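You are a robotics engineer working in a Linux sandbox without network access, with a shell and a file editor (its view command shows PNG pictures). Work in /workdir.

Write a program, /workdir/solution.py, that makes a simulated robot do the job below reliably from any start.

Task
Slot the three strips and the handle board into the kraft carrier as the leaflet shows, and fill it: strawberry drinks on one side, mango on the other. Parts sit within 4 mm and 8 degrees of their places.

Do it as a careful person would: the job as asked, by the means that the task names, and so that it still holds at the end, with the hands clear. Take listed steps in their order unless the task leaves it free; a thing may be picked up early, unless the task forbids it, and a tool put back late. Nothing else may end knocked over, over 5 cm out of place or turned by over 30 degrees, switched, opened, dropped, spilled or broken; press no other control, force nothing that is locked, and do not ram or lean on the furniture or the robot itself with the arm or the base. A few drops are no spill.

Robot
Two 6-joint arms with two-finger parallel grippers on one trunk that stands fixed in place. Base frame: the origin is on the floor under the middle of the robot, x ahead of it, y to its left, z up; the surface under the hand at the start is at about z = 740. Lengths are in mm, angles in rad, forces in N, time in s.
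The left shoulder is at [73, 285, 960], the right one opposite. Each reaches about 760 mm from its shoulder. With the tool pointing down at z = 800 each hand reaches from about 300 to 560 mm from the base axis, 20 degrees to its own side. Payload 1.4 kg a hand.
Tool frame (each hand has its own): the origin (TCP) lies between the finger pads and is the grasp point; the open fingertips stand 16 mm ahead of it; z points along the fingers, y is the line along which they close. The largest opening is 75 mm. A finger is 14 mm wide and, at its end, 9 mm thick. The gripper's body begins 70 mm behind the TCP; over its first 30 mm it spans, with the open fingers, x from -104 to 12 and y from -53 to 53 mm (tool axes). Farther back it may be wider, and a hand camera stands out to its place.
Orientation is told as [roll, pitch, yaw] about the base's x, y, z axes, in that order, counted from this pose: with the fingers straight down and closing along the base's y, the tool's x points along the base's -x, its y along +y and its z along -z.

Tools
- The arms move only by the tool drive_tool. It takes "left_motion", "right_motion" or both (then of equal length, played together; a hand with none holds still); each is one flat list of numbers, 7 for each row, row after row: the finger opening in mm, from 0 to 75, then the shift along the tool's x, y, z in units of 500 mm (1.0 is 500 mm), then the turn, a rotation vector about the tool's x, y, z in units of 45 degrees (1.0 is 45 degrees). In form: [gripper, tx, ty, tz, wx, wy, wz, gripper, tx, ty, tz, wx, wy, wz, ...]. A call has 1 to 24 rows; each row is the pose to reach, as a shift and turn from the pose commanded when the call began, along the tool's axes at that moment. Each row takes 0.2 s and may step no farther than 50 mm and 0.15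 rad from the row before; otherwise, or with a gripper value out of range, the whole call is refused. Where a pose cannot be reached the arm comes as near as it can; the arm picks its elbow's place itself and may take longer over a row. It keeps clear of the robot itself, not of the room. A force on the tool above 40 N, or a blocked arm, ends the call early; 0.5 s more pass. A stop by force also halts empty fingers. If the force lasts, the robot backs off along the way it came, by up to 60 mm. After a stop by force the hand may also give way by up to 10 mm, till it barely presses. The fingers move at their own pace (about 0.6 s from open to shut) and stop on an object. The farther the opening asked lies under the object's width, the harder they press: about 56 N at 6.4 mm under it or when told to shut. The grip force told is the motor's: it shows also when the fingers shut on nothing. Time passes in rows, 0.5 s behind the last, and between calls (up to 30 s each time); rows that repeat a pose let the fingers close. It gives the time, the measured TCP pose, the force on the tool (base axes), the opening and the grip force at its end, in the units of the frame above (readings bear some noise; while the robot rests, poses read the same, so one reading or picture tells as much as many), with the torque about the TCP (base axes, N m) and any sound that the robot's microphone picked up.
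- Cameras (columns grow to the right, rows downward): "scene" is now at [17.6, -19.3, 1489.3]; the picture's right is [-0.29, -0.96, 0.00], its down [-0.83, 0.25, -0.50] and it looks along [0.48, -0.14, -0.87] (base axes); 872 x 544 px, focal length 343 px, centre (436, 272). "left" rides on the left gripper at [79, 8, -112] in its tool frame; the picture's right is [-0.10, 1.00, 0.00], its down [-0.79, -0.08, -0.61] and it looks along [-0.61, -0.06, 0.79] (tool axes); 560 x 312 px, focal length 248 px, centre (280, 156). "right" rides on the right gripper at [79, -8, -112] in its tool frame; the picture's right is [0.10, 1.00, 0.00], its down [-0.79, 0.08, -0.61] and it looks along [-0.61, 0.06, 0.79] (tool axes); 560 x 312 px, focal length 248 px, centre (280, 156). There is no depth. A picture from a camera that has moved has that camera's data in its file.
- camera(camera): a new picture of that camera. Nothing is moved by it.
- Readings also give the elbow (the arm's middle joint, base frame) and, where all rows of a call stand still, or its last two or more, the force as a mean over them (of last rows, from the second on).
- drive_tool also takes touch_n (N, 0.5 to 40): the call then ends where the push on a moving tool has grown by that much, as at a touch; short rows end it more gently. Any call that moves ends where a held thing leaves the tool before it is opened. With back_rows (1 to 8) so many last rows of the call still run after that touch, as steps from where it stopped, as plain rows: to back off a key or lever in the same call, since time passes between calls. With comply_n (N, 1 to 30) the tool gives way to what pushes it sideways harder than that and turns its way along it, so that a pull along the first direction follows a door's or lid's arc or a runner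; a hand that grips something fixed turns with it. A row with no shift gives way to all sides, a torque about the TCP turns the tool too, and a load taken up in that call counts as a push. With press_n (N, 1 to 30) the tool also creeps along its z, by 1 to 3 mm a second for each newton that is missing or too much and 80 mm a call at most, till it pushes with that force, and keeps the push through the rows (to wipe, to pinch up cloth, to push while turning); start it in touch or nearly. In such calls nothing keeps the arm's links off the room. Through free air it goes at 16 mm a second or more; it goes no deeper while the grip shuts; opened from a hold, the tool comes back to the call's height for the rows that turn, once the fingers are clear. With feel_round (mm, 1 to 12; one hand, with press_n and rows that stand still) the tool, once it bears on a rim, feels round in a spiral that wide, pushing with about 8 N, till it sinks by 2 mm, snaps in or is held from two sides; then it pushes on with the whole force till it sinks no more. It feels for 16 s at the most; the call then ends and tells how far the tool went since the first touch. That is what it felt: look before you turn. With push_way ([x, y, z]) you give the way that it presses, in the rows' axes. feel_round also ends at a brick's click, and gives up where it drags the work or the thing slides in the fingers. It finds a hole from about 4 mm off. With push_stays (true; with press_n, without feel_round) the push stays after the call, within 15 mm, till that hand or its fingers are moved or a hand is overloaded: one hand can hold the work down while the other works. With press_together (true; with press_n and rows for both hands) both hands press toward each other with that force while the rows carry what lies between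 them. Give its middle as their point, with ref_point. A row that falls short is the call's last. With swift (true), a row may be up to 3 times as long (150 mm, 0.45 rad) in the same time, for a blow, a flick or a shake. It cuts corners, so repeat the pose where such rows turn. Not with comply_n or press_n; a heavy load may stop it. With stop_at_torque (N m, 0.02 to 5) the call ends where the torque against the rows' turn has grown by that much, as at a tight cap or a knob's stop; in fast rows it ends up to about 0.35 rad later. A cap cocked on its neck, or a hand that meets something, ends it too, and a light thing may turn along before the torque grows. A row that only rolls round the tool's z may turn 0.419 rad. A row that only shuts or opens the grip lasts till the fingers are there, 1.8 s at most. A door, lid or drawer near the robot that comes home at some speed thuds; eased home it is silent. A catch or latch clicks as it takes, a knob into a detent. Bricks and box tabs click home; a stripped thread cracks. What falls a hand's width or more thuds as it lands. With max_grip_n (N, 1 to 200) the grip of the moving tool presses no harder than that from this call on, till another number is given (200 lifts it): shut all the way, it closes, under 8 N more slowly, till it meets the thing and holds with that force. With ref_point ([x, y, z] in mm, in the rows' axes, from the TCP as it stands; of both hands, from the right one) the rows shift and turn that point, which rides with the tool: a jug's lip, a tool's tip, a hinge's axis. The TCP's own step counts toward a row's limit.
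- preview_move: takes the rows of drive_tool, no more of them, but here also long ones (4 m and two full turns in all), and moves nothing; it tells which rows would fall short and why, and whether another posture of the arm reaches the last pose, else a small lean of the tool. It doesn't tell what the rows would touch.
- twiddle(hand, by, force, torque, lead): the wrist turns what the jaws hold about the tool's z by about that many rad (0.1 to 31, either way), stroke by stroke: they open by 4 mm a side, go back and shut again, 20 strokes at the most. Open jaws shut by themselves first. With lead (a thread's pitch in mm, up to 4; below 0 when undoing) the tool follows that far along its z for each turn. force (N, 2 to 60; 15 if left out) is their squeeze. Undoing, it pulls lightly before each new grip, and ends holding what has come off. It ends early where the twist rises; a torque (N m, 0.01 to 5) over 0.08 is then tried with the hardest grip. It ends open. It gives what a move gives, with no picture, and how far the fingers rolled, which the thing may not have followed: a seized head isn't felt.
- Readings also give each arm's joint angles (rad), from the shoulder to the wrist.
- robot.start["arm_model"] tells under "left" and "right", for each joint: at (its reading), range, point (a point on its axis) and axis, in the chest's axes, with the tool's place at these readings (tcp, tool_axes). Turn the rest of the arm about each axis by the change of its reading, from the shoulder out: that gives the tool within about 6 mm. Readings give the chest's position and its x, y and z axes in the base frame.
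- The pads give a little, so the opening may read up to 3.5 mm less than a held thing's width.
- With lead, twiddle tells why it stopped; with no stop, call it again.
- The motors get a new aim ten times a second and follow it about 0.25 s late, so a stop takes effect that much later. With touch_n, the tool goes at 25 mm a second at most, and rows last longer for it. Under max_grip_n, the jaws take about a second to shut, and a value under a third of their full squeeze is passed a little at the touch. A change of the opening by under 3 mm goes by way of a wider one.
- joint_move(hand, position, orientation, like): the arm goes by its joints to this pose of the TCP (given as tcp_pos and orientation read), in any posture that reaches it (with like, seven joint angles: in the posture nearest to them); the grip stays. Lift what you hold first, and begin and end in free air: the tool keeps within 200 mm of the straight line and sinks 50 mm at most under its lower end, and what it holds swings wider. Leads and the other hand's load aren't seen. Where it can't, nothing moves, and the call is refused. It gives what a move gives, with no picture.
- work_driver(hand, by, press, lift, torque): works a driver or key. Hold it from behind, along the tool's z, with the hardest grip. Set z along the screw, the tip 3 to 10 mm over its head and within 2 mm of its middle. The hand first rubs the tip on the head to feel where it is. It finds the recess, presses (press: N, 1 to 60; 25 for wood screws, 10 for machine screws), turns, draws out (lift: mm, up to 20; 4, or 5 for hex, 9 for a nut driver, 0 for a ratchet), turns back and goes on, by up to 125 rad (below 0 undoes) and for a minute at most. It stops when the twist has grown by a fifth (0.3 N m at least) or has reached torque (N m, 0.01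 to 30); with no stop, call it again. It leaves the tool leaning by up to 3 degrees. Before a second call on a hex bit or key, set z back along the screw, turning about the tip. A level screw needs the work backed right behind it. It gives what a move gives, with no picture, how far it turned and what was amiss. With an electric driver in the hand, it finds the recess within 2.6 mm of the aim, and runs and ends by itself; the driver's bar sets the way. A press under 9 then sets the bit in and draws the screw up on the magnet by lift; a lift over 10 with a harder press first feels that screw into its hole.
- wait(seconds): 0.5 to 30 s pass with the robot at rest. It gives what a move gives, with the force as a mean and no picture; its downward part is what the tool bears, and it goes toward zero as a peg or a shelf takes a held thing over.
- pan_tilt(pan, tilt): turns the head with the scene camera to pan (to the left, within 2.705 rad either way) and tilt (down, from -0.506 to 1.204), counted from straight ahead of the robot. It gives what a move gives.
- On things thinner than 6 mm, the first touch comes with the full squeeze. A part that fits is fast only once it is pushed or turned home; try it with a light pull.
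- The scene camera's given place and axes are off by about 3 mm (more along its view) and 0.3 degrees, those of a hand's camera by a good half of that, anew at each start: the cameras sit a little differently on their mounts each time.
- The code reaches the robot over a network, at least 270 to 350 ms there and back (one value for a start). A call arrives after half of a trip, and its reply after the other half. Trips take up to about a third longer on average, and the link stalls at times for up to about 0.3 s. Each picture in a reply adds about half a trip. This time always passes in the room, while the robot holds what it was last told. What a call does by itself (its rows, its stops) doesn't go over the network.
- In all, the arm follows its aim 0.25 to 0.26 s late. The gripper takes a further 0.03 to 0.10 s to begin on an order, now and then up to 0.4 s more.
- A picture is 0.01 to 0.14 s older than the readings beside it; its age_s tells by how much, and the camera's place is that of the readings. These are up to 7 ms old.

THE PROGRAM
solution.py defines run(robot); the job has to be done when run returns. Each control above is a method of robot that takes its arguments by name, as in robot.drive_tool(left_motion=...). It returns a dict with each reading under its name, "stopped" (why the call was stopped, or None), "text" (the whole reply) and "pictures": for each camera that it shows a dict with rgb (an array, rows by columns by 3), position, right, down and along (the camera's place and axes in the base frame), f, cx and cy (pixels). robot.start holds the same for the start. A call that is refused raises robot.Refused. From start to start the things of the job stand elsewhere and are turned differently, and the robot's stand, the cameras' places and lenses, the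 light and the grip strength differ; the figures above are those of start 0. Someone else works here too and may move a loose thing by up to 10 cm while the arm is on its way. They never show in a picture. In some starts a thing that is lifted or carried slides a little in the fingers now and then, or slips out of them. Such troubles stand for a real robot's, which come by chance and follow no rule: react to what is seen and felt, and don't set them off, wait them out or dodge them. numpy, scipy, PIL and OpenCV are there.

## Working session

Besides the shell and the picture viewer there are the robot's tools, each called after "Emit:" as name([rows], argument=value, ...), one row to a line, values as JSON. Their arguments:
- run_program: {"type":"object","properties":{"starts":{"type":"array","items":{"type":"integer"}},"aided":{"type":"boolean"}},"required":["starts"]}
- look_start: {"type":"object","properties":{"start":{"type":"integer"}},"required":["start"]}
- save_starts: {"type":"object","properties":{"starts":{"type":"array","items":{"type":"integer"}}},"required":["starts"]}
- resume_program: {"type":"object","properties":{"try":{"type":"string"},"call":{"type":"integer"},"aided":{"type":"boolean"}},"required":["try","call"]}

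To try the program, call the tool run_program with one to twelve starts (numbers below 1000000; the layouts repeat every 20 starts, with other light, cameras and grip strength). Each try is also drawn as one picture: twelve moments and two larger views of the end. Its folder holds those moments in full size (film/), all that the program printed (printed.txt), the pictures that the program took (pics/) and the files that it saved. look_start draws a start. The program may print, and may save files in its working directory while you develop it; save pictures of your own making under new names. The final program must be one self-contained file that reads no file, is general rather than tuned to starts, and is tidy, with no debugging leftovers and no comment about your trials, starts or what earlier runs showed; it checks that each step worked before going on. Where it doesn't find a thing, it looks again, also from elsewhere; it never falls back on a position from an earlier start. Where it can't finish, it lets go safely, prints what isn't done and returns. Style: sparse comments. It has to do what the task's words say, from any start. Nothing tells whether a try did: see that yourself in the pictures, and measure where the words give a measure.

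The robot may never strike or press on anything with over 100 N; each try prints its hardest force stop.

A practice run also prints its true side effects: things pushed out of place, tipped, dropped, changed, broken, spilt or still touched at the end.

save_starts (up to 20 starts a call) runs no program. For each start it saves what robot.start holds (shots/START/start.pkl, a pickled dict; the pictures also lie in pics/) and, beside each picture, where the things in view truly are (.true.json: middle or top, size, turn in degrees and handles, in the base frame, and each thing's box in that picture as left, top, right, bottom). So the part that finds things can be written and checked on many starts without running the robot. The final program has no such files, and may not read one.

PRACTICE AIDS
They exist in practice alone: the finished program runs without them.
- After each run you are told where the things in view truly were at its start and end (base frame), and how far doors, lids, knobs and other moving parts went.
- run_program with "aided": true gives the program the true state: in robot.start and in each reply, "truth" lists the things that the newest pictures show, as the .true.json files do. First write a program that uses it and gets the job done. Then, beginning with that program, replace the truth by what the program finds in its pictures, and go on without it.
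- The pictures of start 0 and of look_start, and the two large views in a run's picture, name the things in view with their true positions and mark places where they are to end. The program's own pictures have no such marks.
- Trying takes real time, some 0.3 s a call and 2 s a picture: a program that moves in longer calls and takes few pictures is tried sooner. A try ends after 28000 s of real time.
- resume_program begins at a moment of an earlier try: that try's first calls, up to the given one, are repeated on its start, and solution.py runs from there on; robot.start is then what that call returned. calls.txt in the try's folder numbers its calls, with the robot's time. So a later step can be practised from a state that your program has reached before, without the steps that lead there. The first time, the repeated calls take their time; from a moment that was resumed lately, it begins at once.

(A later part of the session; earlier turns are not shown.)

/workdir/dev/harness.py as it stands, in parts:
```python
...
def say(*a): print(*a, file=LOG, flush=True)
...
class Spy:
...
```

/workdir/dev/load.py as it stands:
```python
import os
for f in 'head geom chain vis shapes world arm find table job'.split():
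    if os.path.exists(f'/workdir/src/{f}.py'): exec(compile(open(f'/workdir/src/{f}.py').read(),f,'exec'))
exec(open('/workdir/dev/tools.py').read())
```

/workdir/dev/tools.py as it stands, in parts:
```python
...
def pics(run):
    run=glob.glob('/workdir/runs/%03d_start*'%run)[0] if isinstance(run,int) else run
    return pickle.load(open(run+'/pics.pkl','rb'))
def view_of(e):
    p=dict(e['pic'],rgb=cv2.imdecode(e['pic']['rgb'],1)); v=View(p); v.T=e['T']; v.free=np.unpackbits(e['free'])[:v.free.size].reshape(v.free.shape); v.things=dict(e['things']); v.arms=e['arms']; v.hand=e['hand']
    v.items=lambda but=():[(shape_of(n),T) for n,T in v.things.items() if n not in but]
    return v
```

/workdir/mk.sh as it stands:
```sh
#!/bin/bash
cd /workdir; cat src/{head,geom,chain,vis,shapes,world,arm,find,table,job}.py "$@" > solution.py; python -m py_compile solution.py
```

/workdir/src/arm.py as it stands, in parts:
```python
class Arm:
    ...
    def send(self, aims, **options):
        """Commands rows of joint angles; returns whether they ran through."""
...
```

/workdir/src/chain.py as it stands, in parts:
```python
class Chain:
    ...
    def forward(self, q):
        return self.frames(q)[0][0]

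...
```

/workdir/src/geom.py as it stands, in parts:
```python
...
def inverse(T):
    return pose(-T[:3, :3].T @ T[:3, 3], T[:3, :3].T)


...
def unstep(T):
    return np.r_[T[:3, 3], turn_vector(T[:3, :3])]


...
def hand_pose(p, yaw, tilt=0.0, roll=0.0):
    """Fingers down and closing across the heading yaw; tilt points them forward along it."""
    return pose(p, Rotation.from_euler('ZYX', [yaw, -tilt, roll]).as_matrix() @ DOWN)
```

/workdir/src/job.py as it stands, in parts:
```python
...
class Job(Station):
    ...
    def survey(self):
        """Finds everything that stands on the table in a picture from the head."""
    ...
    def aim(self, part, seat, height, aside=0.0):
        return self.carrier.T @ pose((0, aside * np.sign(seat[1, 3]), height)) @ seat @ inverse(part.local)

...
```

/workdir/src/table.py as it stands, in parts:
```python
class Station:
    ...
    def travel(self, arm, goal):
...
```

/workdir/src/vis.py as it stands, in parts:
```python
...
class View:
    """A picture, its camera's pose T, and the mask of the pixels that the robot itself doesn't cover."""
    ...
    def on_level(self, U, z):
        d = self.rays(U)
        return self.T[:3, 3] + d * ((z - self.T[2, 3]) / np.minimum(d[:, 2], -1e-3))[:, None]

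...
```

```bash
cd /workdir; cat dev/e1.py dev/e2.py dev/e3.py | cut -c1-220; head -20 runs/011_start1/calls.txt | cut -c1-200; cat > /tmp/x.py <<'E'
import pickle,numpy as np
np.set_printoptions(suppress=True,precision=1,linewidth=220,formatter={'float':lambda x:'%5.1f'%x})
J=[e for e in pickle.load(open('runs/011_start1/joints.pkl','rb')) if e['hand']=='left']
off=np.zeros(6)
for a,b in zip(J,J[1:]):
    off+=a['sent'][-1]-a['aim1']
    if 134<b['call']<160 or b['call']>256: print(a['call'],b['call'],'creep',(b['read0']-a['read1'])*1e3,'cum',off*1e3,'q',a['read1'][1:5]*57.3)
E
python /tmp/x.py
```

```text
def run(robot):
    g = Rig(robot)
    T = robot.start['truth']
    print(T if not isinstance(T, dict) else T.keys())
    def rep(tag, h='left'):
        o = g.last
        print(tag, o['time'], o[h + '_tcp_pos'], o[h + '_orientation'], o[h + '_wrist_force'], o['stopped'], list(o['pictures'].keys()))
    o = g.go('left', [420, 135, 930], rpy(0, 0, 0)); rep('a'); print(o['text'])
    o = g.call('camera', camera='left'); print(o['text']); print(o.keys())
    g.go('left', [420, 135, 840], rpy(0, 0, 0)); rep('b')
    g.call('camera', camera='left')
    g.go('left', [420, 135, 840], rpy(0, 0, 0), grip=0, hold=3); rep('c')
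    g.call('camera', camera='left')
    g.call('camera', camera='scene')
    g.go('left', [400, 135, 880], rpy(0, 0, 0), grip=30); rep('c')
    g.go('left', [430, -55, 880], rpy(0, 0, 0), grip=75); rep('d')
    g.call('camera', camera='left')
    g.go('left', [430, -55, 830], rpy(0, 0, 0), grip=75); rep('d')
    g.call('camera', camera='left')
    g.go('left', [430, -55, 900], rpy(0, 0, 0), grip=75); rep('d')
    g.go('left', [430, -55, 900], rpy(0, 0, -1.57), grip=75); rep('e')
    g.call('camera', camera='left')
    g.call('camera', camera='scene')
    g.go('left', [430, -55, 900], rpy(0, 0, 0), grip=75); rep('d')
    g.go('left', [430, -55, 900], rpy(0, 0, 1.57), grip=75); rep('e')
    g.call('camera', camera='left')
    g.call('camera', camera='scene')
    g.save()
def run(robot):
    g = Rig(robot)
    h = 'left'
    g.jm('right', [250, -450, 960], [0, 0, 0])
    o = g.jm(h, [300, 60, 900], [0, 0, 0]); print(o['text'])
    k = g.kin[h]
    q0, e = k.ik(*g.cmd[h])
    rng = np.random.default_rng(0)
    # slow ramps, all joints together
    amp = np.array([.025, .025, .025, .04, .04, .04])
    for a in list(np.linspace(0, 1, 11)) + list(np.linspace(1, -1, 21)) + list(np.linspace(-1, 0, 11)):
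        g.go(h, *k.fk(q0 + a * amp * [1, 1, -1, 1, 1, 1]))
    for i in range(3):
        g.call('wait', seconds=2)
    for i in range(60):
        g.go(h, *k.fk(q0 + rng.normal(size=6) * amp * .6), n=int(rng.choice([1, 3])))
        if i % 4 == 0:
            g.call('wait', seconds=1)
        if i % 2 == 0:
            g.call('camera', camera='left')
    g.save()
def run(robot):
    np.set_printoptions(suppress=True,linewidth=200)
    LOG.append(('start',None,robot.start))
    L,R=Arm(robot,'left'),Arm(robot,'right'); D=np.radians
    C=truepose(robot.start['truth'],'kraft drinks carrier')[0]
    L.go(hand_pose((300,60,900),0)); L.calib(C)
    L.go(hand_pose((290,40,850),0)); L.calib(C)
    L.go(hand_pose((290,100,900),D(-90),D(20))); L.calib(C)
    L.go(hand_pose((300,170,900),D(-90),D(0))); L.look()
    R.go(hand_pose((290,-150,930),D(45),D(10))); R.calib(C)
    R.go(hand_pose((290,-120,900),D(60),D(20))); R.calib(C)
    L.go(hand_pose((310,130,860),D(0),D(0)),fine=3); L.calib(C); R.look('side open')
    L.jaws(0); L.look('shut'); R.look('side shut')
    L.jaws(30); L.look('30')
    L.go(hand_pose((270,185,880),D(-90),D(15)),fine=1); L.calib(C)
    L.jaws(20)
    L.go(hand_pose((270,185,825),D(-90),D(15)),fine=3,line=True); L.look(); R.look()
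    L.go(hand_pose((270,185,793),D(-90),D(15)),fine=3,line=True); L.look(); R.look()
    L.jaws(0); L.look()
    L.go(hand_pose((270,185,880),D(-90),D(15)),line=True); L.look(); R.look(); scene(robot)
    L.go(hand_pose((290,63,880),D(0),D(15)),fine=2); L.calib(C); R.look('strip'); scene(robot)
    L.go(hand_pose((290,63,852),D(-1),D(15)),fine=4); L.look(); R.look('strip')
    R.go(hand_pose((270,-80,870),D(70),D(25))); R.look('strip')
    R.go(hand_pose((220,-120,880),D(30),D(20))); R.look('strip')
    pickle.dump(LOG,open('log.pkl','wb'))
1 5.2 s drive_tool
2 9.2 s drive_tool
3 9.6 s camera
4 25.1 s drive_tool
5 25.5 s camera
6 32.2 s drive_tool
7 38.6 s drive_tool
8 39.7 s drive_tool
9 40.1 s camera
10 46.8 s drive_tool
11 47.2 s camera
12 49.8 s drive_tool
13 50.9 s drive_tool
14 52.1 s drive_tool
15 52.5 s camera
16 54.7 s drive_tool
17 56.0 s drive_tool
18 58.6 s drive_tool
19 59.0 s camera
20 64.4 s drive_tool
133 135 creep [  0.2  -0.2   0.6  -2.7  -2.3   0.7] cum [ -2.6   0.4   0.5  -6.6  -2.3  -2.8] q [ 21.5  81.3  69.1  85.5]
135 138 creep [  0.0   0.0   0.0   0.0   0.0   0.0] cum [ -2.7  -0.3   1.5  -6.4  -2.3  -3.0] q [ 22.6  90.7  58.3  85.2]
138 139 creep [  0.0   0.0   0.0   0.0   0.0   0.0] cum [ -2.3   0.2  -5.0  -2.8  -3.2  -1.7] q [ 22.2  93.2  56.1  84.7]
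139 140 creep [  0.0   0.0   0.0   0.0   0.0   0.0] cum [ -2.1   0.2  -7.0  -2.3  -3.2  -2.4] q [ 22.4  93.0  56.4  84.6]
140 142 creep [ -1.0  -1.3   3.5  -3.7  -3.0  -0.1] cum [ -2.1   0.2  -8.1  -2.3  -3.2  -2.4] q [ 22.4  92.9  56.4  84.6]
142 143 creep [  0.0   0.0   0.0   0.0   0.0   0.0] cum [ -1.8   0.2  -8.7  -2.1  -4.4  -2.4] q [ 22.4  92.4  56.7  84.8]
143 144 creep [  0.0   0.0   0.0   0.0   0.0   0.0] cum [ -1.8   0.2  -8.1  -2.1  -2.9  -2.4] q [ 22.4  92.2  56.7  84.3]
144 146 creep [ -0.5   0.1   1.1  -2.7  -3.0   1.0] cum [ -1.8   0.2  -8.1  -2.1  -2.6  -2.4] q [ 22.5  92.2  57.0  84.5]
146 147 creep [  0.0   0.0   0.0   0.0   0.0   0.0] cum [ -1.6   0.2  -8.1  -1.6  -2.2  -2.4] q [ 22.5  92.3  56.6  84.6]
147 148 creep [  0.0   0.0   0.0   0.0   0.0   0.0] cum [ -1.6   0.8  -8.1  -1.6  -2.2  -2.4] q [ 22.3  92.3  56.7  84.7]
148 150 creep [ -0.8  -0.2  -1.0   0.3  -2.8   0.8] cum [ -1.6   0.8  -8.1  -1.6  -2.2  -2.4] q [ 22.2  92.5  56.7  84.7]
150 152 creep [  0.3   1.4  -1.9   0.4  -2.1   1.3] cum [ -1.6   0.8  -8.1  -1.6  -2.2  -2.4] q [ 23.3  94.6  53.3  84.7]
152 154 creep [  0.0   0.0   0.0   0.0   0.0   0.0] cum [ -1.6   0.8  -8.1  -1.6  -2.2  -2.4] q [ 22.4  92.3  56.4  84.7]
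154 155 creep [  0.0   0.0   0.0   0.0   0.0   0.0] cum [ -1.6   0.8  -8.5  -0.9  -3.5  -2.4] q [ 22.5  92.2  56.8  85.0]
155 156 creep [  0.0   0.0   0.0   0.0   0.0   0.0] cum [ -1.6   0.8  -8.5  -0.9  -3.5  -2.4] q [ 22.5  92.1  56.9  84.9]
156 158 creep [ -0.2   1.6  -0.7  -1.7  -1.7   0.8] cum [ -2.2   0.8  -8.5  -0.9  -3.6  -2.4] q [ 22.4  92.0  57.0  84.9]
237 258 creep [  0.0   0.0   0.0   0.0   0.0   0.0] cum [ -4.5   1.4  -7.9  -0.3   5.6  -7.0] q [ -9.9 111.2  72.4  90.0]
258 260 creep [ -0.9  -0.7   0.9  -4.6  -2.6  -0.2] cum [ -5.4   2.3  -8.6  -6.9   3.2  -5.5] q [ 48.4  64.7  25.2  91.8]
260 261 creep [  0.0   0.0   0.0   0.0   0.0   0.0] cum [ -5.1   1.3   3.4 -13.3   3.2  -4.2] q [ 50.9  67.8  18.1  91.5]
261 262 creep [  0.0   0.0   0.0   0.0   0.0   0.0] cum [ -4.8   1.3   4.0 -10.8   3.2  -3.7] q [ 50.8  68.6  17.2  91.6]
262 264 creep [ -0.3   2.1  -3.0   0.5  -1.0   0.8] cum [ -4.8   1.3 -14.4  -0.2   3.2  -3.7] q [ 50.6  70.0  16.8  91.7]
264 265 creep [  0.0   0.0   0.0   0.0   0.0   0.0] cum [ -4.8   7.4 -13.0  -0.6   3.2  -4.6] q [ 51.3  69.8  15.0  91.5]
265 266 creep [  0.0   0.0   0.0   0.0   0.0   0.0] cum [ -5.1   1.8 -11.8  -0.8   3.2  -4.6] q [ 52.4  69.9  15.0  91.5]
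266 268 creep [ -0.3  -0.9  -0.5  -8.6   1.4   0.2] cum [ -5.1   1.0 -11.3   0.3   3.2  -4.6] q [ 52.2  70.0  14.7  91.5]
268 270 creep [ -1.0  -1.3   1.0  -2.7  -0.6   0.8] cum [ -5.1  -8.3 -14.6  -1.5   3.2  -4.6] q [ 48.4  61.1  28.3  91.5]
270 272 creep [ -1.0   0.7  -0.7   0.3  -0.2   0.8] cum [ -3.5   1.5 -22.8  10.5   9.6   3.5] q [  2.7 113.6  36.2 125.6]
272 273 creep [  0.0   0.0   0.0   0.0   0.0   0.0] cum [ -2.7   0.8 -21.4   4.2  10.0   2.5] q [  7.4 120.1  25.8 125.6]
273 274 creep [  0.0   0.0   0.0   0.0   0.0   0.0] cum [ -2.6  -2.0 -19.3  -0.4  10.3  -1.3] q [  8.6 120.6  23.8 125.4]
274 276 creep [ -2.9   0.3   1.2  -3.0   0.1  -1.9] cum [ -2.6  -1.7 -19.7   0.9  10.3  -1.1] q [  8.2 121.0  23.1 125.4]
276 277 creep [  0.0   0.0   0.0   0.0   0.0   0.0] cum [ -2.0  -1.2 -19.7   0.4  12.1  -2.0] q [  8.0 121.0  23.7 125.5]
277 278 creep [  0.0   0.0   0.0   0.0   0.0   0.0] cum [ -3.0  -1.2 -19.7   1.8  13.2  -1.7] q [  8.1 120.9  23.3 125.6]
278 280 creep [ -2.1   0.9  -0.2   0.2  -1.3  -1.9] cum [ -4.3  -1.2 -19.7  -3.5  13.5  -5.9] q [  8.3 120.9  24.1 125.8]
280 281 creep [  0.0   0.0   0.0   0.0   0.0   0.0] cum [ -4.3  -1.2 -19.7  -1.7  14.0  -5.4] q [  8.2 121.0  23.4 126.0]
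281 283 creep [ -2.3   1.0  -2.1  -0.2  -1.0  -0.7] cum [ -4.3  -1.2 -19.7  -2.1  13.3  -6.5] q [  8.1 121.0  23.8 126.2]
283 284 creep [  0.0   0.0   0.0   0.0   0.0   0.0] cum [ -4.3  -1.2 -19.7  -2.1  13.3  -6.5] q [  9.2 122.2  21.4 126.2]
284 285 creep [  0.0   0.0   0.0   0.0   0.0   0.0] cum [ -4.3  -1.2 -19.7  -2.1  13.3  -6.5] q [ 10.7 123.0  19.4 126.2]
285 286 creep [  0.0   0.0   0.0   0.0   0.0   0.0] cum [ -4.3  -1.2 -19.7  -2.1  13.3  -6.5] q [ 13.1 124.9  15.2 126.2]
```

```bash
cd /workdir; cat > /tmp/x.py <<'E'
exec(open('/workdir/dev/load.py').read())
S=pickle.load(open('shots/0/start.pkl','rb')); v=View(S['pictures']['scene'])
for z in (840,850,860): print(z, v.on_level(np.array([(215,438),(400,386),(560,341),(637,338),(691,452),(585,395)],float),z)[:,:2].round().tolist())
P=pics(11); v=view_of(P[80]); print(v.T[:3,3])
for z in (840,850,860): print(z, v.on_level(np.array([(0,252/1.8),(860/1.8,131/1.8)],float),z)[:,:2].round().tolist())
E
python /tmp/x.py
cat > dev/e8.py <<'E'
def run(robot):
    job=Job(Spy(robot)); job.survey(); arm=job.arms[0]; out=[]
    for T in (hand_pose((243,-200,930),np.radians(-72),np.radians(42)),hand_pose((292,14,930),np.radians(-90),np.radians(10))):
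        job.travel(arm,T); a0=arm.aim.copy()
        for j in (1,2,3):
            rec=[]
            for d in list(range(4,41,4))+list(range(36,-41,-4))+list(range(-36,1,4)):
                a=a0+np.eye(6)[j]*d*1e-3; arm.send(a[None]); o=arm.robot.last
                rec.append((d,arm.read-a0,np.array(o['left_joint angles'])[arm.chain.used]-a0))
            out.append((j,rec))
    pickle.dump(out,open('steps.pkl','wb'))
    job.travel(arm,hand_pose((300,0,950),-.2,.7)); 
    def pv(Ts):
        back=inverse(arm.chain.forward(arm.aim)); rows=[[30,*unstep(back@T)/np.repeat([500,np.pi/4],3)] for T in Ts]
        return robot.preview_move(left_motion=np.ravel(rows).tolist())['text']
    for x in (240,270,300,315,330):
        say(x,pv([hand_pose((x,0,z),0,.7) for z in range(950,790,-7)])[:330])
    for y in (0,100,200):
        say('y',y,pv([hand_pose((x,y,960),0,.7) for x in range(330,100,-10)])[:330])
    for z in (810,850,):
        say('z',z,pv([hand_pose((300,0,930),0,.0)]+[hand_pose((x,0,z),0,.0) for x in range(300,160,-7)])[:330])
E
./mk.sh dev/harness.py dev/e8.py
```

```text
840 [[169.0, 329.0], [161.0, 5.0], [153.0, -315.0], [115.0, -462.0], [-85.0, -436.0], [48.0, -311.0]]
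850 [[166.0, 323.0], [159.0, 5.0], [151.0, -310.0], [113.0, -456.0], [-83.0, -430.0], [48.0, -307.0]]
860 [[164.0, 318.0], [156.0, 5.0], [149.0, -306.0], [112.0, -449.0], [-82.0, -423.0], [48.0, -302.0]]
[127.58  23.75 872.36]
840 [[196.0, -111.0], [206.0, 65.0]]
850 [[175.0, -70.0], [182.0, 52.0]]
860 [[154.0, -28.0], [158.0, 39.0]]
```

Emit:
run_program(starts=[1], aided=true)

```text
start 1: the program ran to its end; ended at 305 s after 257 calls; force stops 0; side effects: none; picture: runs/012_start1/film.png
truly, at the start (base frame, mm): kraft drinks carrier middle [290.0, 20.0, 765.0], turned -91.0 degrees; cross strip middle [270.0, 185.0, 771.0], turned -90.0 degrees; cross strip middle [315.0, 185.0, 771.0], turned -90.0 degrees; cross strip middle [360.0, 185.0, 771.0], turned -90.0 degrees; handle board middle [437.0, 130.0, 798.0], turned -90.0 degrees; strawberry drink middle [392.0, -19.0, 782.0], turned 147.0 degrees; strawberry drink middle [410.0, -266.0, 782.0], turned 19.0 degrees; strawberry drink middle [249.0, -268.0, 782.0], turned -4.0 degrees; strawberry drink middle [426.0, -92.0, 782.0], turned -103.0 degrees; mango drink middle [257.0, -146.0, 782.0], turned -68.0 degrees; mango drink middle [332.0, -158.0, 782.0], turned -66.0 degrees; mango drink middle [335.0, -273.0, 782.0], turned -16.0 degrees; mango drink middle [406.0, -153.0, 782.0], turned 4.0 degrees; narrow hub middle [415.0, -400.0, 793.0], turned -90.0 degrees; double-sided tape roll middle [295.0, -375.0, 752.0], turned -90.0 degrees; leaflet middle [578.0, -7.0, 873.0], turned -90.0 degrees
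truly, at the end (base frame, mm): kraft drinks carrier middle [290.0, 20.0, 765.0], turned -91.0 degrees; cross strip middle [270.0, 185.0, 771.0], turned -90.0 degrees; cross strip middle [315.0, 185.0, 771.0], turned -90.0 degrees; cross strip middle [360.0, 185.0, 771.0], turned -90.0 degrees; handle board middle [437.0, 130.0, 798.0], turned -90.0 degrees; strawberry drink middle [392.0, -19.0, 782.0], turned 147.0 degrees; strawberry drink middle [410.0, -266.0, 782.0], turned 19.0 degrees; strawberry drink middle [249.0, -268.0, 782.0], turned -4.0 degrees; strawberry drink middle [426.0, -92.0, 782.0], turned -103.0 degrees; mango drink middle [257.0, -146.0, 782.0], turned -68.0 degrees; mango drink middle [332.0, -158.0, 782.0], turned -66.0 degrees; mango drink middle [335.0, -273.0, 782.0], turned -16.0 degrees; mango drink middle [406.0, -153.0, 782.0], turned 4.0 degrees; double-sided tape roll middle [295.0, -375.0, 752.0], turned -90.0 degrees; narrow hub middle [415.0, -400.0, 793.0], turned -90.0 degrees; tape dispenser middle [324.0, -540.0, 785.0], turned -90.0 degrees
```

```bash
cd /workdir; ls; wc -l src/*.py; cat mk.sh; cat src/head.py src/geom.py src/chain.py
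```

```text
__pycache__
dev
mk.sh
old
pics
runs
shots
solution.py
src
start0
tmp
  145 src/arm.py
   56 src/chain.py
  131 src/find.py
   55 src/geom.py
   24 src/head.py
  307 src/job.py
  168 src/shapes.py
  223 src/table.py
  236 src/vis.py
   84 src/world.py
 1429 total
#!/bin/bash
cd /workdir; cat src/{head,geom,chain,vis,shapes,world,arm,find,table,job}.py "$@" > solution.py; python -m py_compile solution.py
"""Builds the drinks carrier (three strips, the handle board) and fills it with strawberry and mango drinks.

Things are found by fitting their edges to the pictures. A Kalman filter ties these fits to the arms' joint
readings, so that every part can be lined up by eye before it is lowered. Lengths are in mm, angles in rad.
"""
import heapq

import cv2
import numpy as np
from scipy.optimize import linear_sum_assignment
from scipy.spatial.transform import Rotation

TABLE = 740.0
CARD, FLOOR, RIM = 2.5, 4.0, 50.0
SLOTS_X = (-43.0, 0.0, 43.0)
CELLS_X, CELLS_Y = (-65.2, -21.5, 21.5, 65.2), 22.0
FLAVOURS = ('strawberry', 'mango')
STATES = 160
DOWN = np.diag([-1.0, 1.0, -1.0])
X, Y, Z = np.eye(3)


class Trouble(Exception):
    pass


def turn(v):
    return Rotation.from_rotvec(np.asarray(v, float)).as_matrix()


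def turn_vector(R):
    return Rotation.from_matrix(R).as_rotvec()


def pose(p=(0, 0, 0), R=np.eye(3)):
    T = np.eye(4)
    T[:3, :3], T[:3, 3] = R, p
    return T


def inverse(T):
    return pose(-T[:3, :3].T @ T[:3, 3], T[:3, :3].T)


def apply(T, P):
    return np.asarray(P, float) @ T[:3, :3].T + T[:3, 3]


def flat(x, y, yaw, z=TABLE):
    return pose((x, y, z), turn(Z * yaw))


def step(d):
    return pose(d[:3], turn(d[3:]))


def unstep(T):
    return np.r_[T[:3, 3], turn_vector(T[:3, :3])]


def yaw_of(T):
    return float(np.arctan2(T[1, 0], T[0, 0]))


def wrap(a, period=2 * np.pi):
    return (a + period / 2) % period - period / 2


def unit(v):
    return v / np.maximum(np.linalg.norm(v, axis=-1, keepdims=True), 1e-9)


def raised(T, height):
    return pose(Z * height) @ T


def hand_pose(p, yaw, tilt=0.0, roll=0.0):
    """Fingers down and closing across the heading yaw; tilt points them forward along it."""
    return pose(p, Rotation.from_euler('ZYX', [yaw, -tilt, roll]).as_matrix() @ DOWN)


class Chain:
    """Kinematics of one arm, for many postures at once."""

    def __init__(self, start, hand):
        model = start['arm_model'][hand]
        self.used = [i for i, a in enumerate(model['axis']) if np.linalg.norm(a) > .5]
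        chest = pose(start['chest position'], Rotation.from_matrix(np.transpose(start['chest axes'])).as_matrix())
        self.at = np.array(model['at'])[self.used]
        self.low, self.high = np.array(model['range'])[self.used].T
        self.points = apply(chest, np.array(model['point'])[self.used])
        self.axes = unit(np.array(model['axis'])[self.used]) @ chest[:3, :3].T
        self.tool = chest @ pose(model['tcp'], Rotation.from_matrix(np.transpose(model['tool_axes'])).as_matrix())

    def frames(self, q):
        """Tool poses, and a point on and the direction of each joint's axis."""
        q = np.atleast_2d(q)
        T, points, axes = np.tile(np.eye(4), (len(q), 1, 1)), [], []
        for p, a, angle in zip(self.points, self.axes, (q - self.at).T):
            points.append(T[:, :3, :3] @ p + T[:, :3, 3])
            axes.append(T[:, :3, :3] @ a)
            K = np.cross(np.eye(3), a)
            S = np.tile(np.eye(4), (len(q), 1, 1))
            S[:, :3, :3] += np.sin(angle)[:, None, None] * K + (1 - np.cos(angle))[:, None, None] * (K @ K)
            S[:, :3, 3] = p - S[:, :3, :3] @ p
            T = T @ S
        return T @ self.tool, np.stack(points, 1), np.stack(axes, 1)

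    def forward(self, q):
        return self.frames(q)[0][0]

    def solve(self, goals, seed=None, offset=0.0):
        """Joint angles for the poses, and how far inside the joints' ranges each lies (below 0: out of reach)."""
        goals = np.reshape(goals, (-1, 4, 4))
        if seed is None:
            q = np.tile([0, .6, 1.3, 1.0, np.pi / 2, 0], (len(goals), 1))
            way = goals[:, :3, 3] - 170 * goals[:, :3, 2] - 44 * goals[:, :3, 0] - self.points[0]
            bearing = np.arctan2(way[:, 1], way[:, 0])
            q[:, 0] = bearing * self.axes[0, 2]
            q[:, 5] = wrap(np.arctan2(-goals[:, 0, 1], goals[:, 1, 1]) - bearing) * -self.axes[0, 2]
        else:
            q = np.array(np.broadcast_to(seed, (len(goals), 6)))
        for _ in range(30):
            T, points, axes = self.frames(q)
            miss = np.c_[goals[:, :3, 3] - T[:, :3, 3],
                         200 * turn_vector(goals[:, :3, :3] @ T[:, :3, :3].transpose(0, 2, 1))]
            if np.abs(miss).max() < .01:
                break
            Jt = np.concatenate([np.cross(axes, T[:, None, :3, 3] - points), 200 * axes], 2)
            d = np.linalg.solve(Jt @ Jt.transpose(0, 2, 1) + 30 * np.eye(6), Jt @ miss[..., None])[..., 0]
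            q = np.clip(q + d / np.maximum(1, np.abs(d).max(1, keepdims=True) / .4), self.low - .1, self.high + .1)
            q[:, 2] = np.maximum(q[:, 2], .32)
        read = q - offset
        room = np.minimum(np.minimum(read - self.low, self.high - read).min(1), (read[:, 2] - .4) / 2)
        return q, np.where(np.abs(miss).max(1) < .3, room, -1)
```

```bash
cd /workdir; cat src/arm.py src/table.py
```

```text
class Arm:
    """One arm: where its hand truly is, and moves that make up for the friction in its joints."""
    PLAY = np.array([2, 3, 3, 3, 3, 4]) * 1e-3

    def __init__(self, robot, belief, hand):
        self.robot, self.belief, self.hand = robot, belief, hand
        self.side = 1 if hand == 'left' else -1
        self.chain, self.load, self.grip = Chain(robot.start, hand), None, 75.0
        self.rest = hand_pose((235, 410 * self.side, 985), .4 * self.side, .1)
        self.offset = belief.reserve([.02, .02, .02, .025, .025, .05])
        self.play, self.lash = belief.reserve(self.PLAY), belief.reserve([.003])[0]
        self.band = np.array([4.5, 11, 7.5, 6, 7.5, 6.5]) * 1e-3
        self.read, self.flank, self.cached = np.array(robot.start[hand + '_joint angles'])[self.chain.used], 0.0, None
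        self.note(robot.start)
        self.aim = self.read.copy()
        self.mount = inverse(self.chain.forward(self.read)) @ camera_pose(robot.start['pictures'][hand])
        self.camera, self.fingers = Body(belief), Body(belief)
        self.fingers.put(np.eye(4), 0, self)
        self.camera.put(self.mount, spread_of(1.5, 1.5, 1.8, .17, .17, .17), self)

    @property
    def q(self):
        x = self.belief.x
        return self.read + x[self.offset] + x[self.play] - np.eye(6)[0] * x[self.lash] * self.flank

    def frames(self):
        q = self.q
        if self.cached is None or (self.cached[0] != q).any():
            self.cached = q, [part[0] for part in self.chain.frames(q)]
        return self.cached[1]

    @property
    def T(self):
        return self.frames()[0]

    def jacobian(self):
        T, points, axes = self.frames()
        joints = np.vstack([(np.cross(axes, T[:3, 3] - points) @ T[:3, :3]).T, (axes @ T[:3, :3]).T])
        J = np.zeros((6, STATES))
        J[:, self.offset] = J[:, self.play] = joints
        J[:, self.lash] = -joints[:, 0] * self.flank
        return J

    def bulk(self, q):
        """Balls (x, y, z, radius) round the links and the hand, for each posture."""
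        T, points, _ = self.chain.frames(q)
        links = [points[:, i] + (points[:, i + 1] - points[:, i]) * t
                 for i, n in enumerate((1, 4, 4, 1, 1)) for t in np.arange(n) / n]
        hand = carried(T, hand_bulk(self.width))
        return np.concatenate([np.dstack([np.stack(links, 1), np.full((len(T), len(links)), 48)]), hand], 1)

    def unsettle(self, amount):
        """Forgets part of what is known of the joints' play."""
        keep, belief = np.exp(-.5 * amount ** 2), self.belief
        belief.x[self.play] *= keep
        belief.P[self.play] *= keep
        belief.P[:, self.play] *= keep
        belief.P[self.play, self.play] += (1 - keep ** 2) * self.PLAY ** 2

    def note_pose(self, T):
        read = self.chain.solve(T, self.read)[0][0]
        moved, self.read = read - self.read, read
        self.flank = np.clip(self.flank + moved[0] / .0035, -1, 1)
        self.unsettle(np.linalg.norm(moved) / .5 + min(.2, 40 * np.abs(moved).max()))

    def note(self, reply):
        R = Rotation.from_euler('xyz', reply[self.hand + '_orientation']).as_matrix()
        self.note_pose(pose(reply[self.hand + '_tcp_pos'], R @ DOWN))
        self.width = reply[self.hand + '_gripper_width']

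    def solve(self, goals):
        """True joint angles for the poses, and the room that is left to the joints' limits."""
        return self.chain.solve(goals, offset=self.belief.x[self.offset])

    def send(self, aims, **options):
        """Commands rows of joint angles; returns whether they ran through."""
        for first in range(0, len(aims), 24):
            part, back = aims[first:first + 24], inverse(self.chain.forward(self.aim))
            rows = [[self.grip, *unstep(back @ T) / np.repeat([500, np.pi / 4], 3)] for T in self.chain.frames(part)[0]]
            reply = self.robot.drive_tool(**{self.hand + '_motion': np.ravel(rows).tolist()}, **options)
            self.note(reply)
            self.aim = part[-1].copy()
            if reply['stopped'] or 'out of reach' in reply['text']:
                self.aim = self.read.copy()
                return False
        return True

    def paced(self, aims):
        """The same rows, with more put in wherever a step is too long for one row."""
        aims = np.vstack([self.aim, aims])
        T, out = self.chain.frames(aims)[0], []
        for a, b, A, B in zip(aims, aims[1:], T, T[1:]):
            d = unstep(inverse(A) @ B)
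            n = int(max(np.linalg.norm(d[:3]) / 45, np.linalg.norm(d[3:]) / .14)) + 1
            out.append(np.linspace(a, b, n + 1)[1:])
        return np.vstack(out)

    def follow(self, path, free=True, **options):
        """Runs along true joint angles; each joint's aim leads it by its dead band."""
        start, lash, x = self.read, abs(self.belief.x[self.lash]), self.belief.x
        last, way, aims = self.q, np.zeros(6), []
        rest = start + np.clip(self.aim - start, -self.band, self.band)
        for q in path:
            moving = np.abs(q - last) > .0009
            last, way = np.where(moving, q, last), np.where(moving, np.sign(q - last), way)
            aim = last - x[self.offset] - x[self.play] + way * (self.band + np.eye(6)[0] * lash)
            aims.append(np.where(way == 0, rest, aim))
        if not self.send(self.paced(aims), **options):
            return False
        if free:
            lead = self.aim - self.read
            ran = (np.abs(self.read - start) > .003) & (way != 0)
            miss = np.where(ran, lead - way * self.band, lead - np.clip(lead, -1.3 * self.band, 1.3 * self.band))
            small = np.clip(miss, -.005, .005)
            self.aim -= miss - .7 * small
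            self.band = np.clip(self.band + .12 * way * small * ran, .002, .016)
        return True

    def slide(self, goal, pace=25.0, **options):
        """Moves the hand along a straight line, pace mm to the row."""
        T = self.T
        d = unstep(inverse(T) @ goal)
        rows = int(max(np.linalg.norm(d[:3]) / pace, np.linalg.norm(d[3:]) / .08)) + 1
        t = np.linspace(0, 1, rows + 1 + (rows > 1))[1:]
        poses = np.array([T @ step(d * s) for s in .5 * t + .25 * (1 - np.cos(np.pi * t))])
        return self.follow(self.chain.solve(poses, self.q)[0], **options)

    def miss(self, goal, point=(0, 0, 0)):
        """How far the point of the hand, and things 40 mm round it, are from where the pose goal puts them."""
        d = unstep(inverse(self.T @ pose(point)) @ goal @ pose(point))
        return np.hypot(np.linalg.norm(d[:3]), 40 * np.linalg.norm(d[3:]))

    def settle(self, goal, within=.7, tries=3, pace=25.0, point=(0, 0, 0)):
        for _ in range(tries):
            if self.miss(goal, point) < within or not self.slide(goal, pace):
                break

    def jaws(self, opening, **options):
        self.grip = float(opening)
        self.send(self.aim[None], **options)

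    def holding(self, shape):
        return 17 < self.width < 40 if shape is BOTTLE else .45 < self.width < 5


class Station:
    """The robot and the things on its table: looking at them, and moving between them."""
    MARGIN = 18.0
    CLUTTER = TABLE + 105
    TRUNK = Shape([], [np.zeros((1, 2, 3))], [slab(110, 110, 1600, rounded=55)])

    def __init__(self, robot):
        self.robot, self.belief, self.things = robot, Belief(), []
        self.arms = [Arm(robot, self.belief, hand) for hand in ('left', 'right')]
        self.head, self.head_given = Body(self.belief), camera_pose(robot.start['pictures']['scene'])
        self.head.put(self.head_given, spread_of(3, 3, 4, .35, .35, .35))
        self.random = np.random.default_rng(0)

    def thing(self, shape):
        self.things.append(Body(self.belief, shape))
        return self.things[-1]

    def other(self, arm):
        return self.arms[arm is self.arms[0]]

    def standing(self, but=()):
        return [(thing.shape, thing.T) for thing in self.things if thing.known and thing not in but]

    def look(self, arm=None, masked=True):
        name = arm.hand if arm else 'scene'
        pic = self.robot.camera(camera=name)['pictures'][name]
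        if arm:
            arm.note_pose(camera_pose(pic) @ inverse(arm.mount))
        else:
            self.head.local = camera_pose(pic) @ inverse(self.head_given) @ self.head.local
            self.head_given = camera_pose(pic)
        view = View(pic, arm.camera if arm else self.head)
        if masked:
            self.mask(view)
        return view

    def mask(self, view):
        view.T = view.camera.T
        for arm in self.arms:
            balls = () if view.camera is arm.camera else np.delete(arm.bulk(arm.q)[0], np.s_[11:-4], 0)
            view.cover([apply(arm.T, hull) for hull in hand_hulls(arm.width)], balls)

    def whole(self, body):
        """The shape of a body together with what stands in it, and these things."""
        inside = [thing for thing in self.things if thing.known and thing.parent is body]
        return Group([(body.shape, np.eye(4))] + [(thing.shape, thing.local) for thing in inside]), [body] + inside

    def fit(self, view, body, shape, but, extra=0.0):
        """The best fit within what is believed of the body's pose (plus extra), and whether it took a search."""
        view.T, J = view.camera.T, body.against(view.camera)
        S = J @ self.belief.P @ J.T + extra
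        root = np.linalg.cholesky(S + spread_of(.2, .2, .2, .1, .1, .1))
        spread = np.diag(carry(pose(shape.middle)) @ S @ carry(pose(shape.middle)).T)
        distance = np.linalg.norm(apply(body.T, shape.middle) - view.T[:3, 3])
        blur = view.f / distance * np.sqrt(spread[:3].sum() / 2 + shape.radius ** 2 * spread[3:].sum() / 6)
        if blur < 2.2:
            return refine(view, shape, body.T, body.T, root, self.standing(but)), False
        return search(view, shape, body.T, root, self.standing(but), int(min(3 * blur + 3, 48))), True

    def measure(self, view, body, need=.45, jolt=None, shape=None, but=()):
        """Fits the body to the picture and learns from it; returns whether it was seen.

        jolt is the covariance of a sudden shift, which is believed only where the picture speaks clearly for it.
        """
        shape, but = shape or body.shape, [body, *but]
        fit, rough = self.fit(view, body, shape, but)
        if jolt is not None and fit.share < .85:
            wide = self.fit(view, body, shape, but, jolt)[0]
            if wide.score > fit.score + 2 + .06 * wide.count and wide.share > need + .1:
                body.loosen(jolt)
                fit, rough = wide, True
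        if fit.share < need or fit.count < 10:
            return False
        middle = pose(shape.middle)
        if rough:
            self.belief.learn(body.against(view.camera), fit.info, fit.pull, spread_of(1, 1, 1, .5, .5, .5, about=middle))
            fit, rough = self.fit(view, body, shape, but)
        if fit.share >= need:
            far = max(1, np.linalg.norm(apply(body.T, shape.middle) - view.T[:3, 3]) / 250)
            floor = spread_of(.15, .15, .2, .15, .15, .1, about=middle) * far ** 2
            self.belief.learn(body.against(view.camera), fit.info, fit.pull, floor)
        view.T = view.camera.T
        return True

    def clearance(self, arm, q, width=None, load=None, but=()):
        """For each posture, the room to the things, above all clutter, and to the other arm."""
        T, bulk = arm.chain.frames(q)[0], arm.bulk(q)
        balls = hand_balls(arm.grip if width is None else width)
        load = load or (arm.load and (arm.load.shape, arm.load.local))
        if load:
            balls = np.vstack([balls, carried(load[1][None], load[0].balls)[0]])
        balls = np.concatenate([carried(T, balls), bulk[:, 7:11]], 1)
        P, r = balls[..., :3].reshape(-1, 3), balls[..., 3].ravel()
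        lowest = P[:, 2] - r
        room = lowest - TABLE
        for shape, at in self.standing([*but, arm.load]) + [(self.TRUNK, np.eye(4))]:
            near = np.abs(apply(inverse(at), P) - shape.box[0]) < shape.box[1] + r[:, None] + 30
            near = near[:, 0] & near[:, 1] & near[:, 2]
            room[near] = np.minimum(room[near], gap(shape, at, P[near]) - r[near])
        apart = lambda a, b: (np.linalg.norm(a[:, :, None, :3] - b[:, None, :, :3], axis=-1)
                              - a[:, :, None, 3] - b[:, None, :, 3]).min((1, 2))
        other = self.other(arm)
        arms = np.minimum(apart(bulk[:, 3:], other.bulk(other.q)) - 12, apart(bulk[:, 11:], bulk[:, :3]) + 15)
        return np.c_[np.minimum(room.reshape(len(T), -1).min(1), 30), lowest.reshape(len(T), -1).min(1) - self.CLUTTER, arms]

    def route(self, arm, goal):
        """Joint angles on a free way to the posture goal, or None."""
        ends = np.array([arm.q, goal])
        poses, at_ends = arm.chain.frames(ends)[0], self.clearance(arm, ends)

        def slack(q):
            away = np.linalg.norm(arm.chain.frames(q)[0][:, None, :3, 3] - poses[:, :3, 3], axis=2)
            need = np.minimum((at_ends - 1.5 + .3 * away[..., None]).min(1), self.MARGIN)
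            return (self.clearance(arm, q) - need).min(1)

        def leg(a, b):
            return np.linspace(a, b, int(np.abs((b - a) * (1.5, 1.5, 1.2, 1, 1, .6)).max() / .045) + 2)[1:]

        if slack(leg(*ends)).min() >= 0:
            return ends
        lifted, room = arm.solve(np.array([raised(T, h) for T in poses for h in (25, 50, 80, 120)]))
        around = ends[0] + self.random.random((240, 1)).round(1) * (ends[1] - ends[0])
        around[:120] = np.repeat(ends, 60, 0)
        around += self.random.normal(size=around.shape) * (.1, .2, .2, .2, .05, .05) * self.random.uniform(.2, 1.5, (240, 1))
        around = np.clip(around, arm.chain.low + .1, arm.chain.high - .1)
        nodes = np.vstack([lifted[room > .02], around[around[:, 2] > .45]])
        nodes = np.vstack([ends, nodes[slack(nodes) > 1]])
        cost = np.linalg.norm((nodes[:, None] - nodes) * (1.5, 1.5, 1.2, .7, .7, .3), axis=2)
        queue, came = [(0, 0, 0, 0)], {}
        for _ in range(500):
            while queue and queue[0][2] in came:
                heapq.heappop(queue)
            if not queue:
                break
            _, spent, i, before = heapq.heappop(queue)
            if i and slack(leg(nodes[before], nodes[i])).min() < 0:
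                continue
            came[i] = before
            if i == 1:
                way = [1]
                while way[0]:
                    way.insert(0, came[way[0]])
                return nodes[way]
            for j in range(len(nodes)):
                heapq.heappush(queue, (spent + cost[i, j] + 1.5 * cost[j, 1], spent + cost[i, j] + .05, j, i))
        return None

    def travel(self, arm, goal):
        q, room = arm.solve(goal)
        if room[0] < 0:
            raise Trouble(f'the {arm.hand} hand cannot reach {goal[:3, 3].round()}')
        if self.clearance(arm, q)[0, 2] < self.MARGIN:
            self.park(self.other(arm))
        way = self.route(arm, q[0])
        if way is None and not self.parked(self.other(arm)) and goal is not arm.rest:
            self.park(self.other(arm))
            way = self.route(arm, q[0])
        if way is None:
            raise Trouble(f'the {arm.hand} arm finds no free way to {goal[:3, 3].round()}')
        rows = []
        for a, b in zip(way, way[1:]):
            t = np.linspace(0, 1, int(np.abs((b - a) * (1.4, 1.4, 1.2, 1, 1, .8)).max() / .085) + 3)[1:, None]
            rows.append(a + (b - a) * (.4 * t + .3 * (1 - np.cos(np.pi * t))))
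        if not arm.follow(np.vstack(rows)):
            self.check_load(arm)
            raise Trouble(f'the {arm.hand} arm was stopped on its way')
        self.check_load(arm)

    def check_load(self, arm):
        if arm.load and not arm.holding(arm.load.shape):
            raise Trouble('a part slipped out of the fingers')

    def parked(self, arm):
        return arm.miss(arm.rest) < 50

    def park(self, arm):
        if not self.parked(arm):
            self.travel(arm, arm.rest)

    def headroom(self, arm, T, low, high):
        """The greatest height between low and high up to which the hand can rise straight from T."""
        heights = np.linspace(low, high, 8)
        reachable = np.cumprod(arm.solve(np.array([raised(T, h) for h in heights]))[1] > .025)
        return heights[max(reachable.sum() - 1, 0)]

    def viewpoint(self, arm, points, worth, distances=(170, 320), margin=25.0):
        """A free pose from which the hand's camera sees the points, the best by worth(view)."""
        n, middle = 900, points.mean(0)
        draw = lambda low, high: self.random.uniform(low, high, n)
        bearing = np.arctan2(*(middle - arm.chain.points[0])[1::-1])
        poses = np.array([hand_pose((0, 0, 0), *angles) for angles in zip(bearing + draw(-1.5, 1.5), draw(-.1, .8), draw(-.35, .35))])
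        poses[:100] = arm.T @ np.array([pose(R=turn(v)) for v in self.random.normal(size=(100, 3)) * .1])
        view = View(self.robot.start['pictures'][arm.hand], arm.camera)
        view.cover([apply(arm.T, hull) for hull in hand_hulls(arm.width)], rim=6)
        view.T = arm.camera.local
        aims = view.T[:3, 3] + view.rays(np.c_[draw(90, 470), draw(50, 180)]) * draw(*distances)[:, None]
        poses[:, :3, 3] = middle - (poses[:, :3, :3] @ aims[..., None])[..., 0]
        poses[0] = arm.T
        U = view.pixels((points - poses[:, None, :3, 3]) @ poses[:, :3, :3])
        poses = poses[(view.open_at(U).mean(1) > .7) & ((U > 8) & (U < view.size - 8)).all((1, 2))]
        q, room = arm.solve(poses)
        poses, q = poses[room > .12], q[room > .12]
        if len(q):
            poses = poses[(self.clearance(arm, q) > (margin, 20, self.MARGIN + 4)).all(1)]
        best = None
        for T in poses[:60]:
            view.T, view.free = T @ arm.camera.local, np.ones_like(view.free)
            other = self.other(arm)
            view.cover([apply(at, hull) for at, width in ((T, arm.width), (other.T, other.width))
                        for hull in hand_hulls(width)], np.delete(other.bulk(other.q)[0], np.s_[11:-4], 0))
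            value = worth(view) + .4 * (arm.miss(T) < 1)
            if best is None or value > best[0]:
                best = value, T

    def sharpness(self, view, body):
        """How well a picture from there would fix the body's pose: minus the log of the doubt that would be left."""
        mid, half = view.marks(body.shape, body.T, self.standing([body]), 10.0)
        J = view.jacobian(body.T, mid - 0, view.normals(body.T, mid, half)[2]) @ carry(pose(-body.shape.middle))
        J = J / np.repeat([1, body.shape.radius / 2], 3)
        return -np.log(np.trace(np.linalg.inv(J.T @ J + np.eye(6) / 9)))
```

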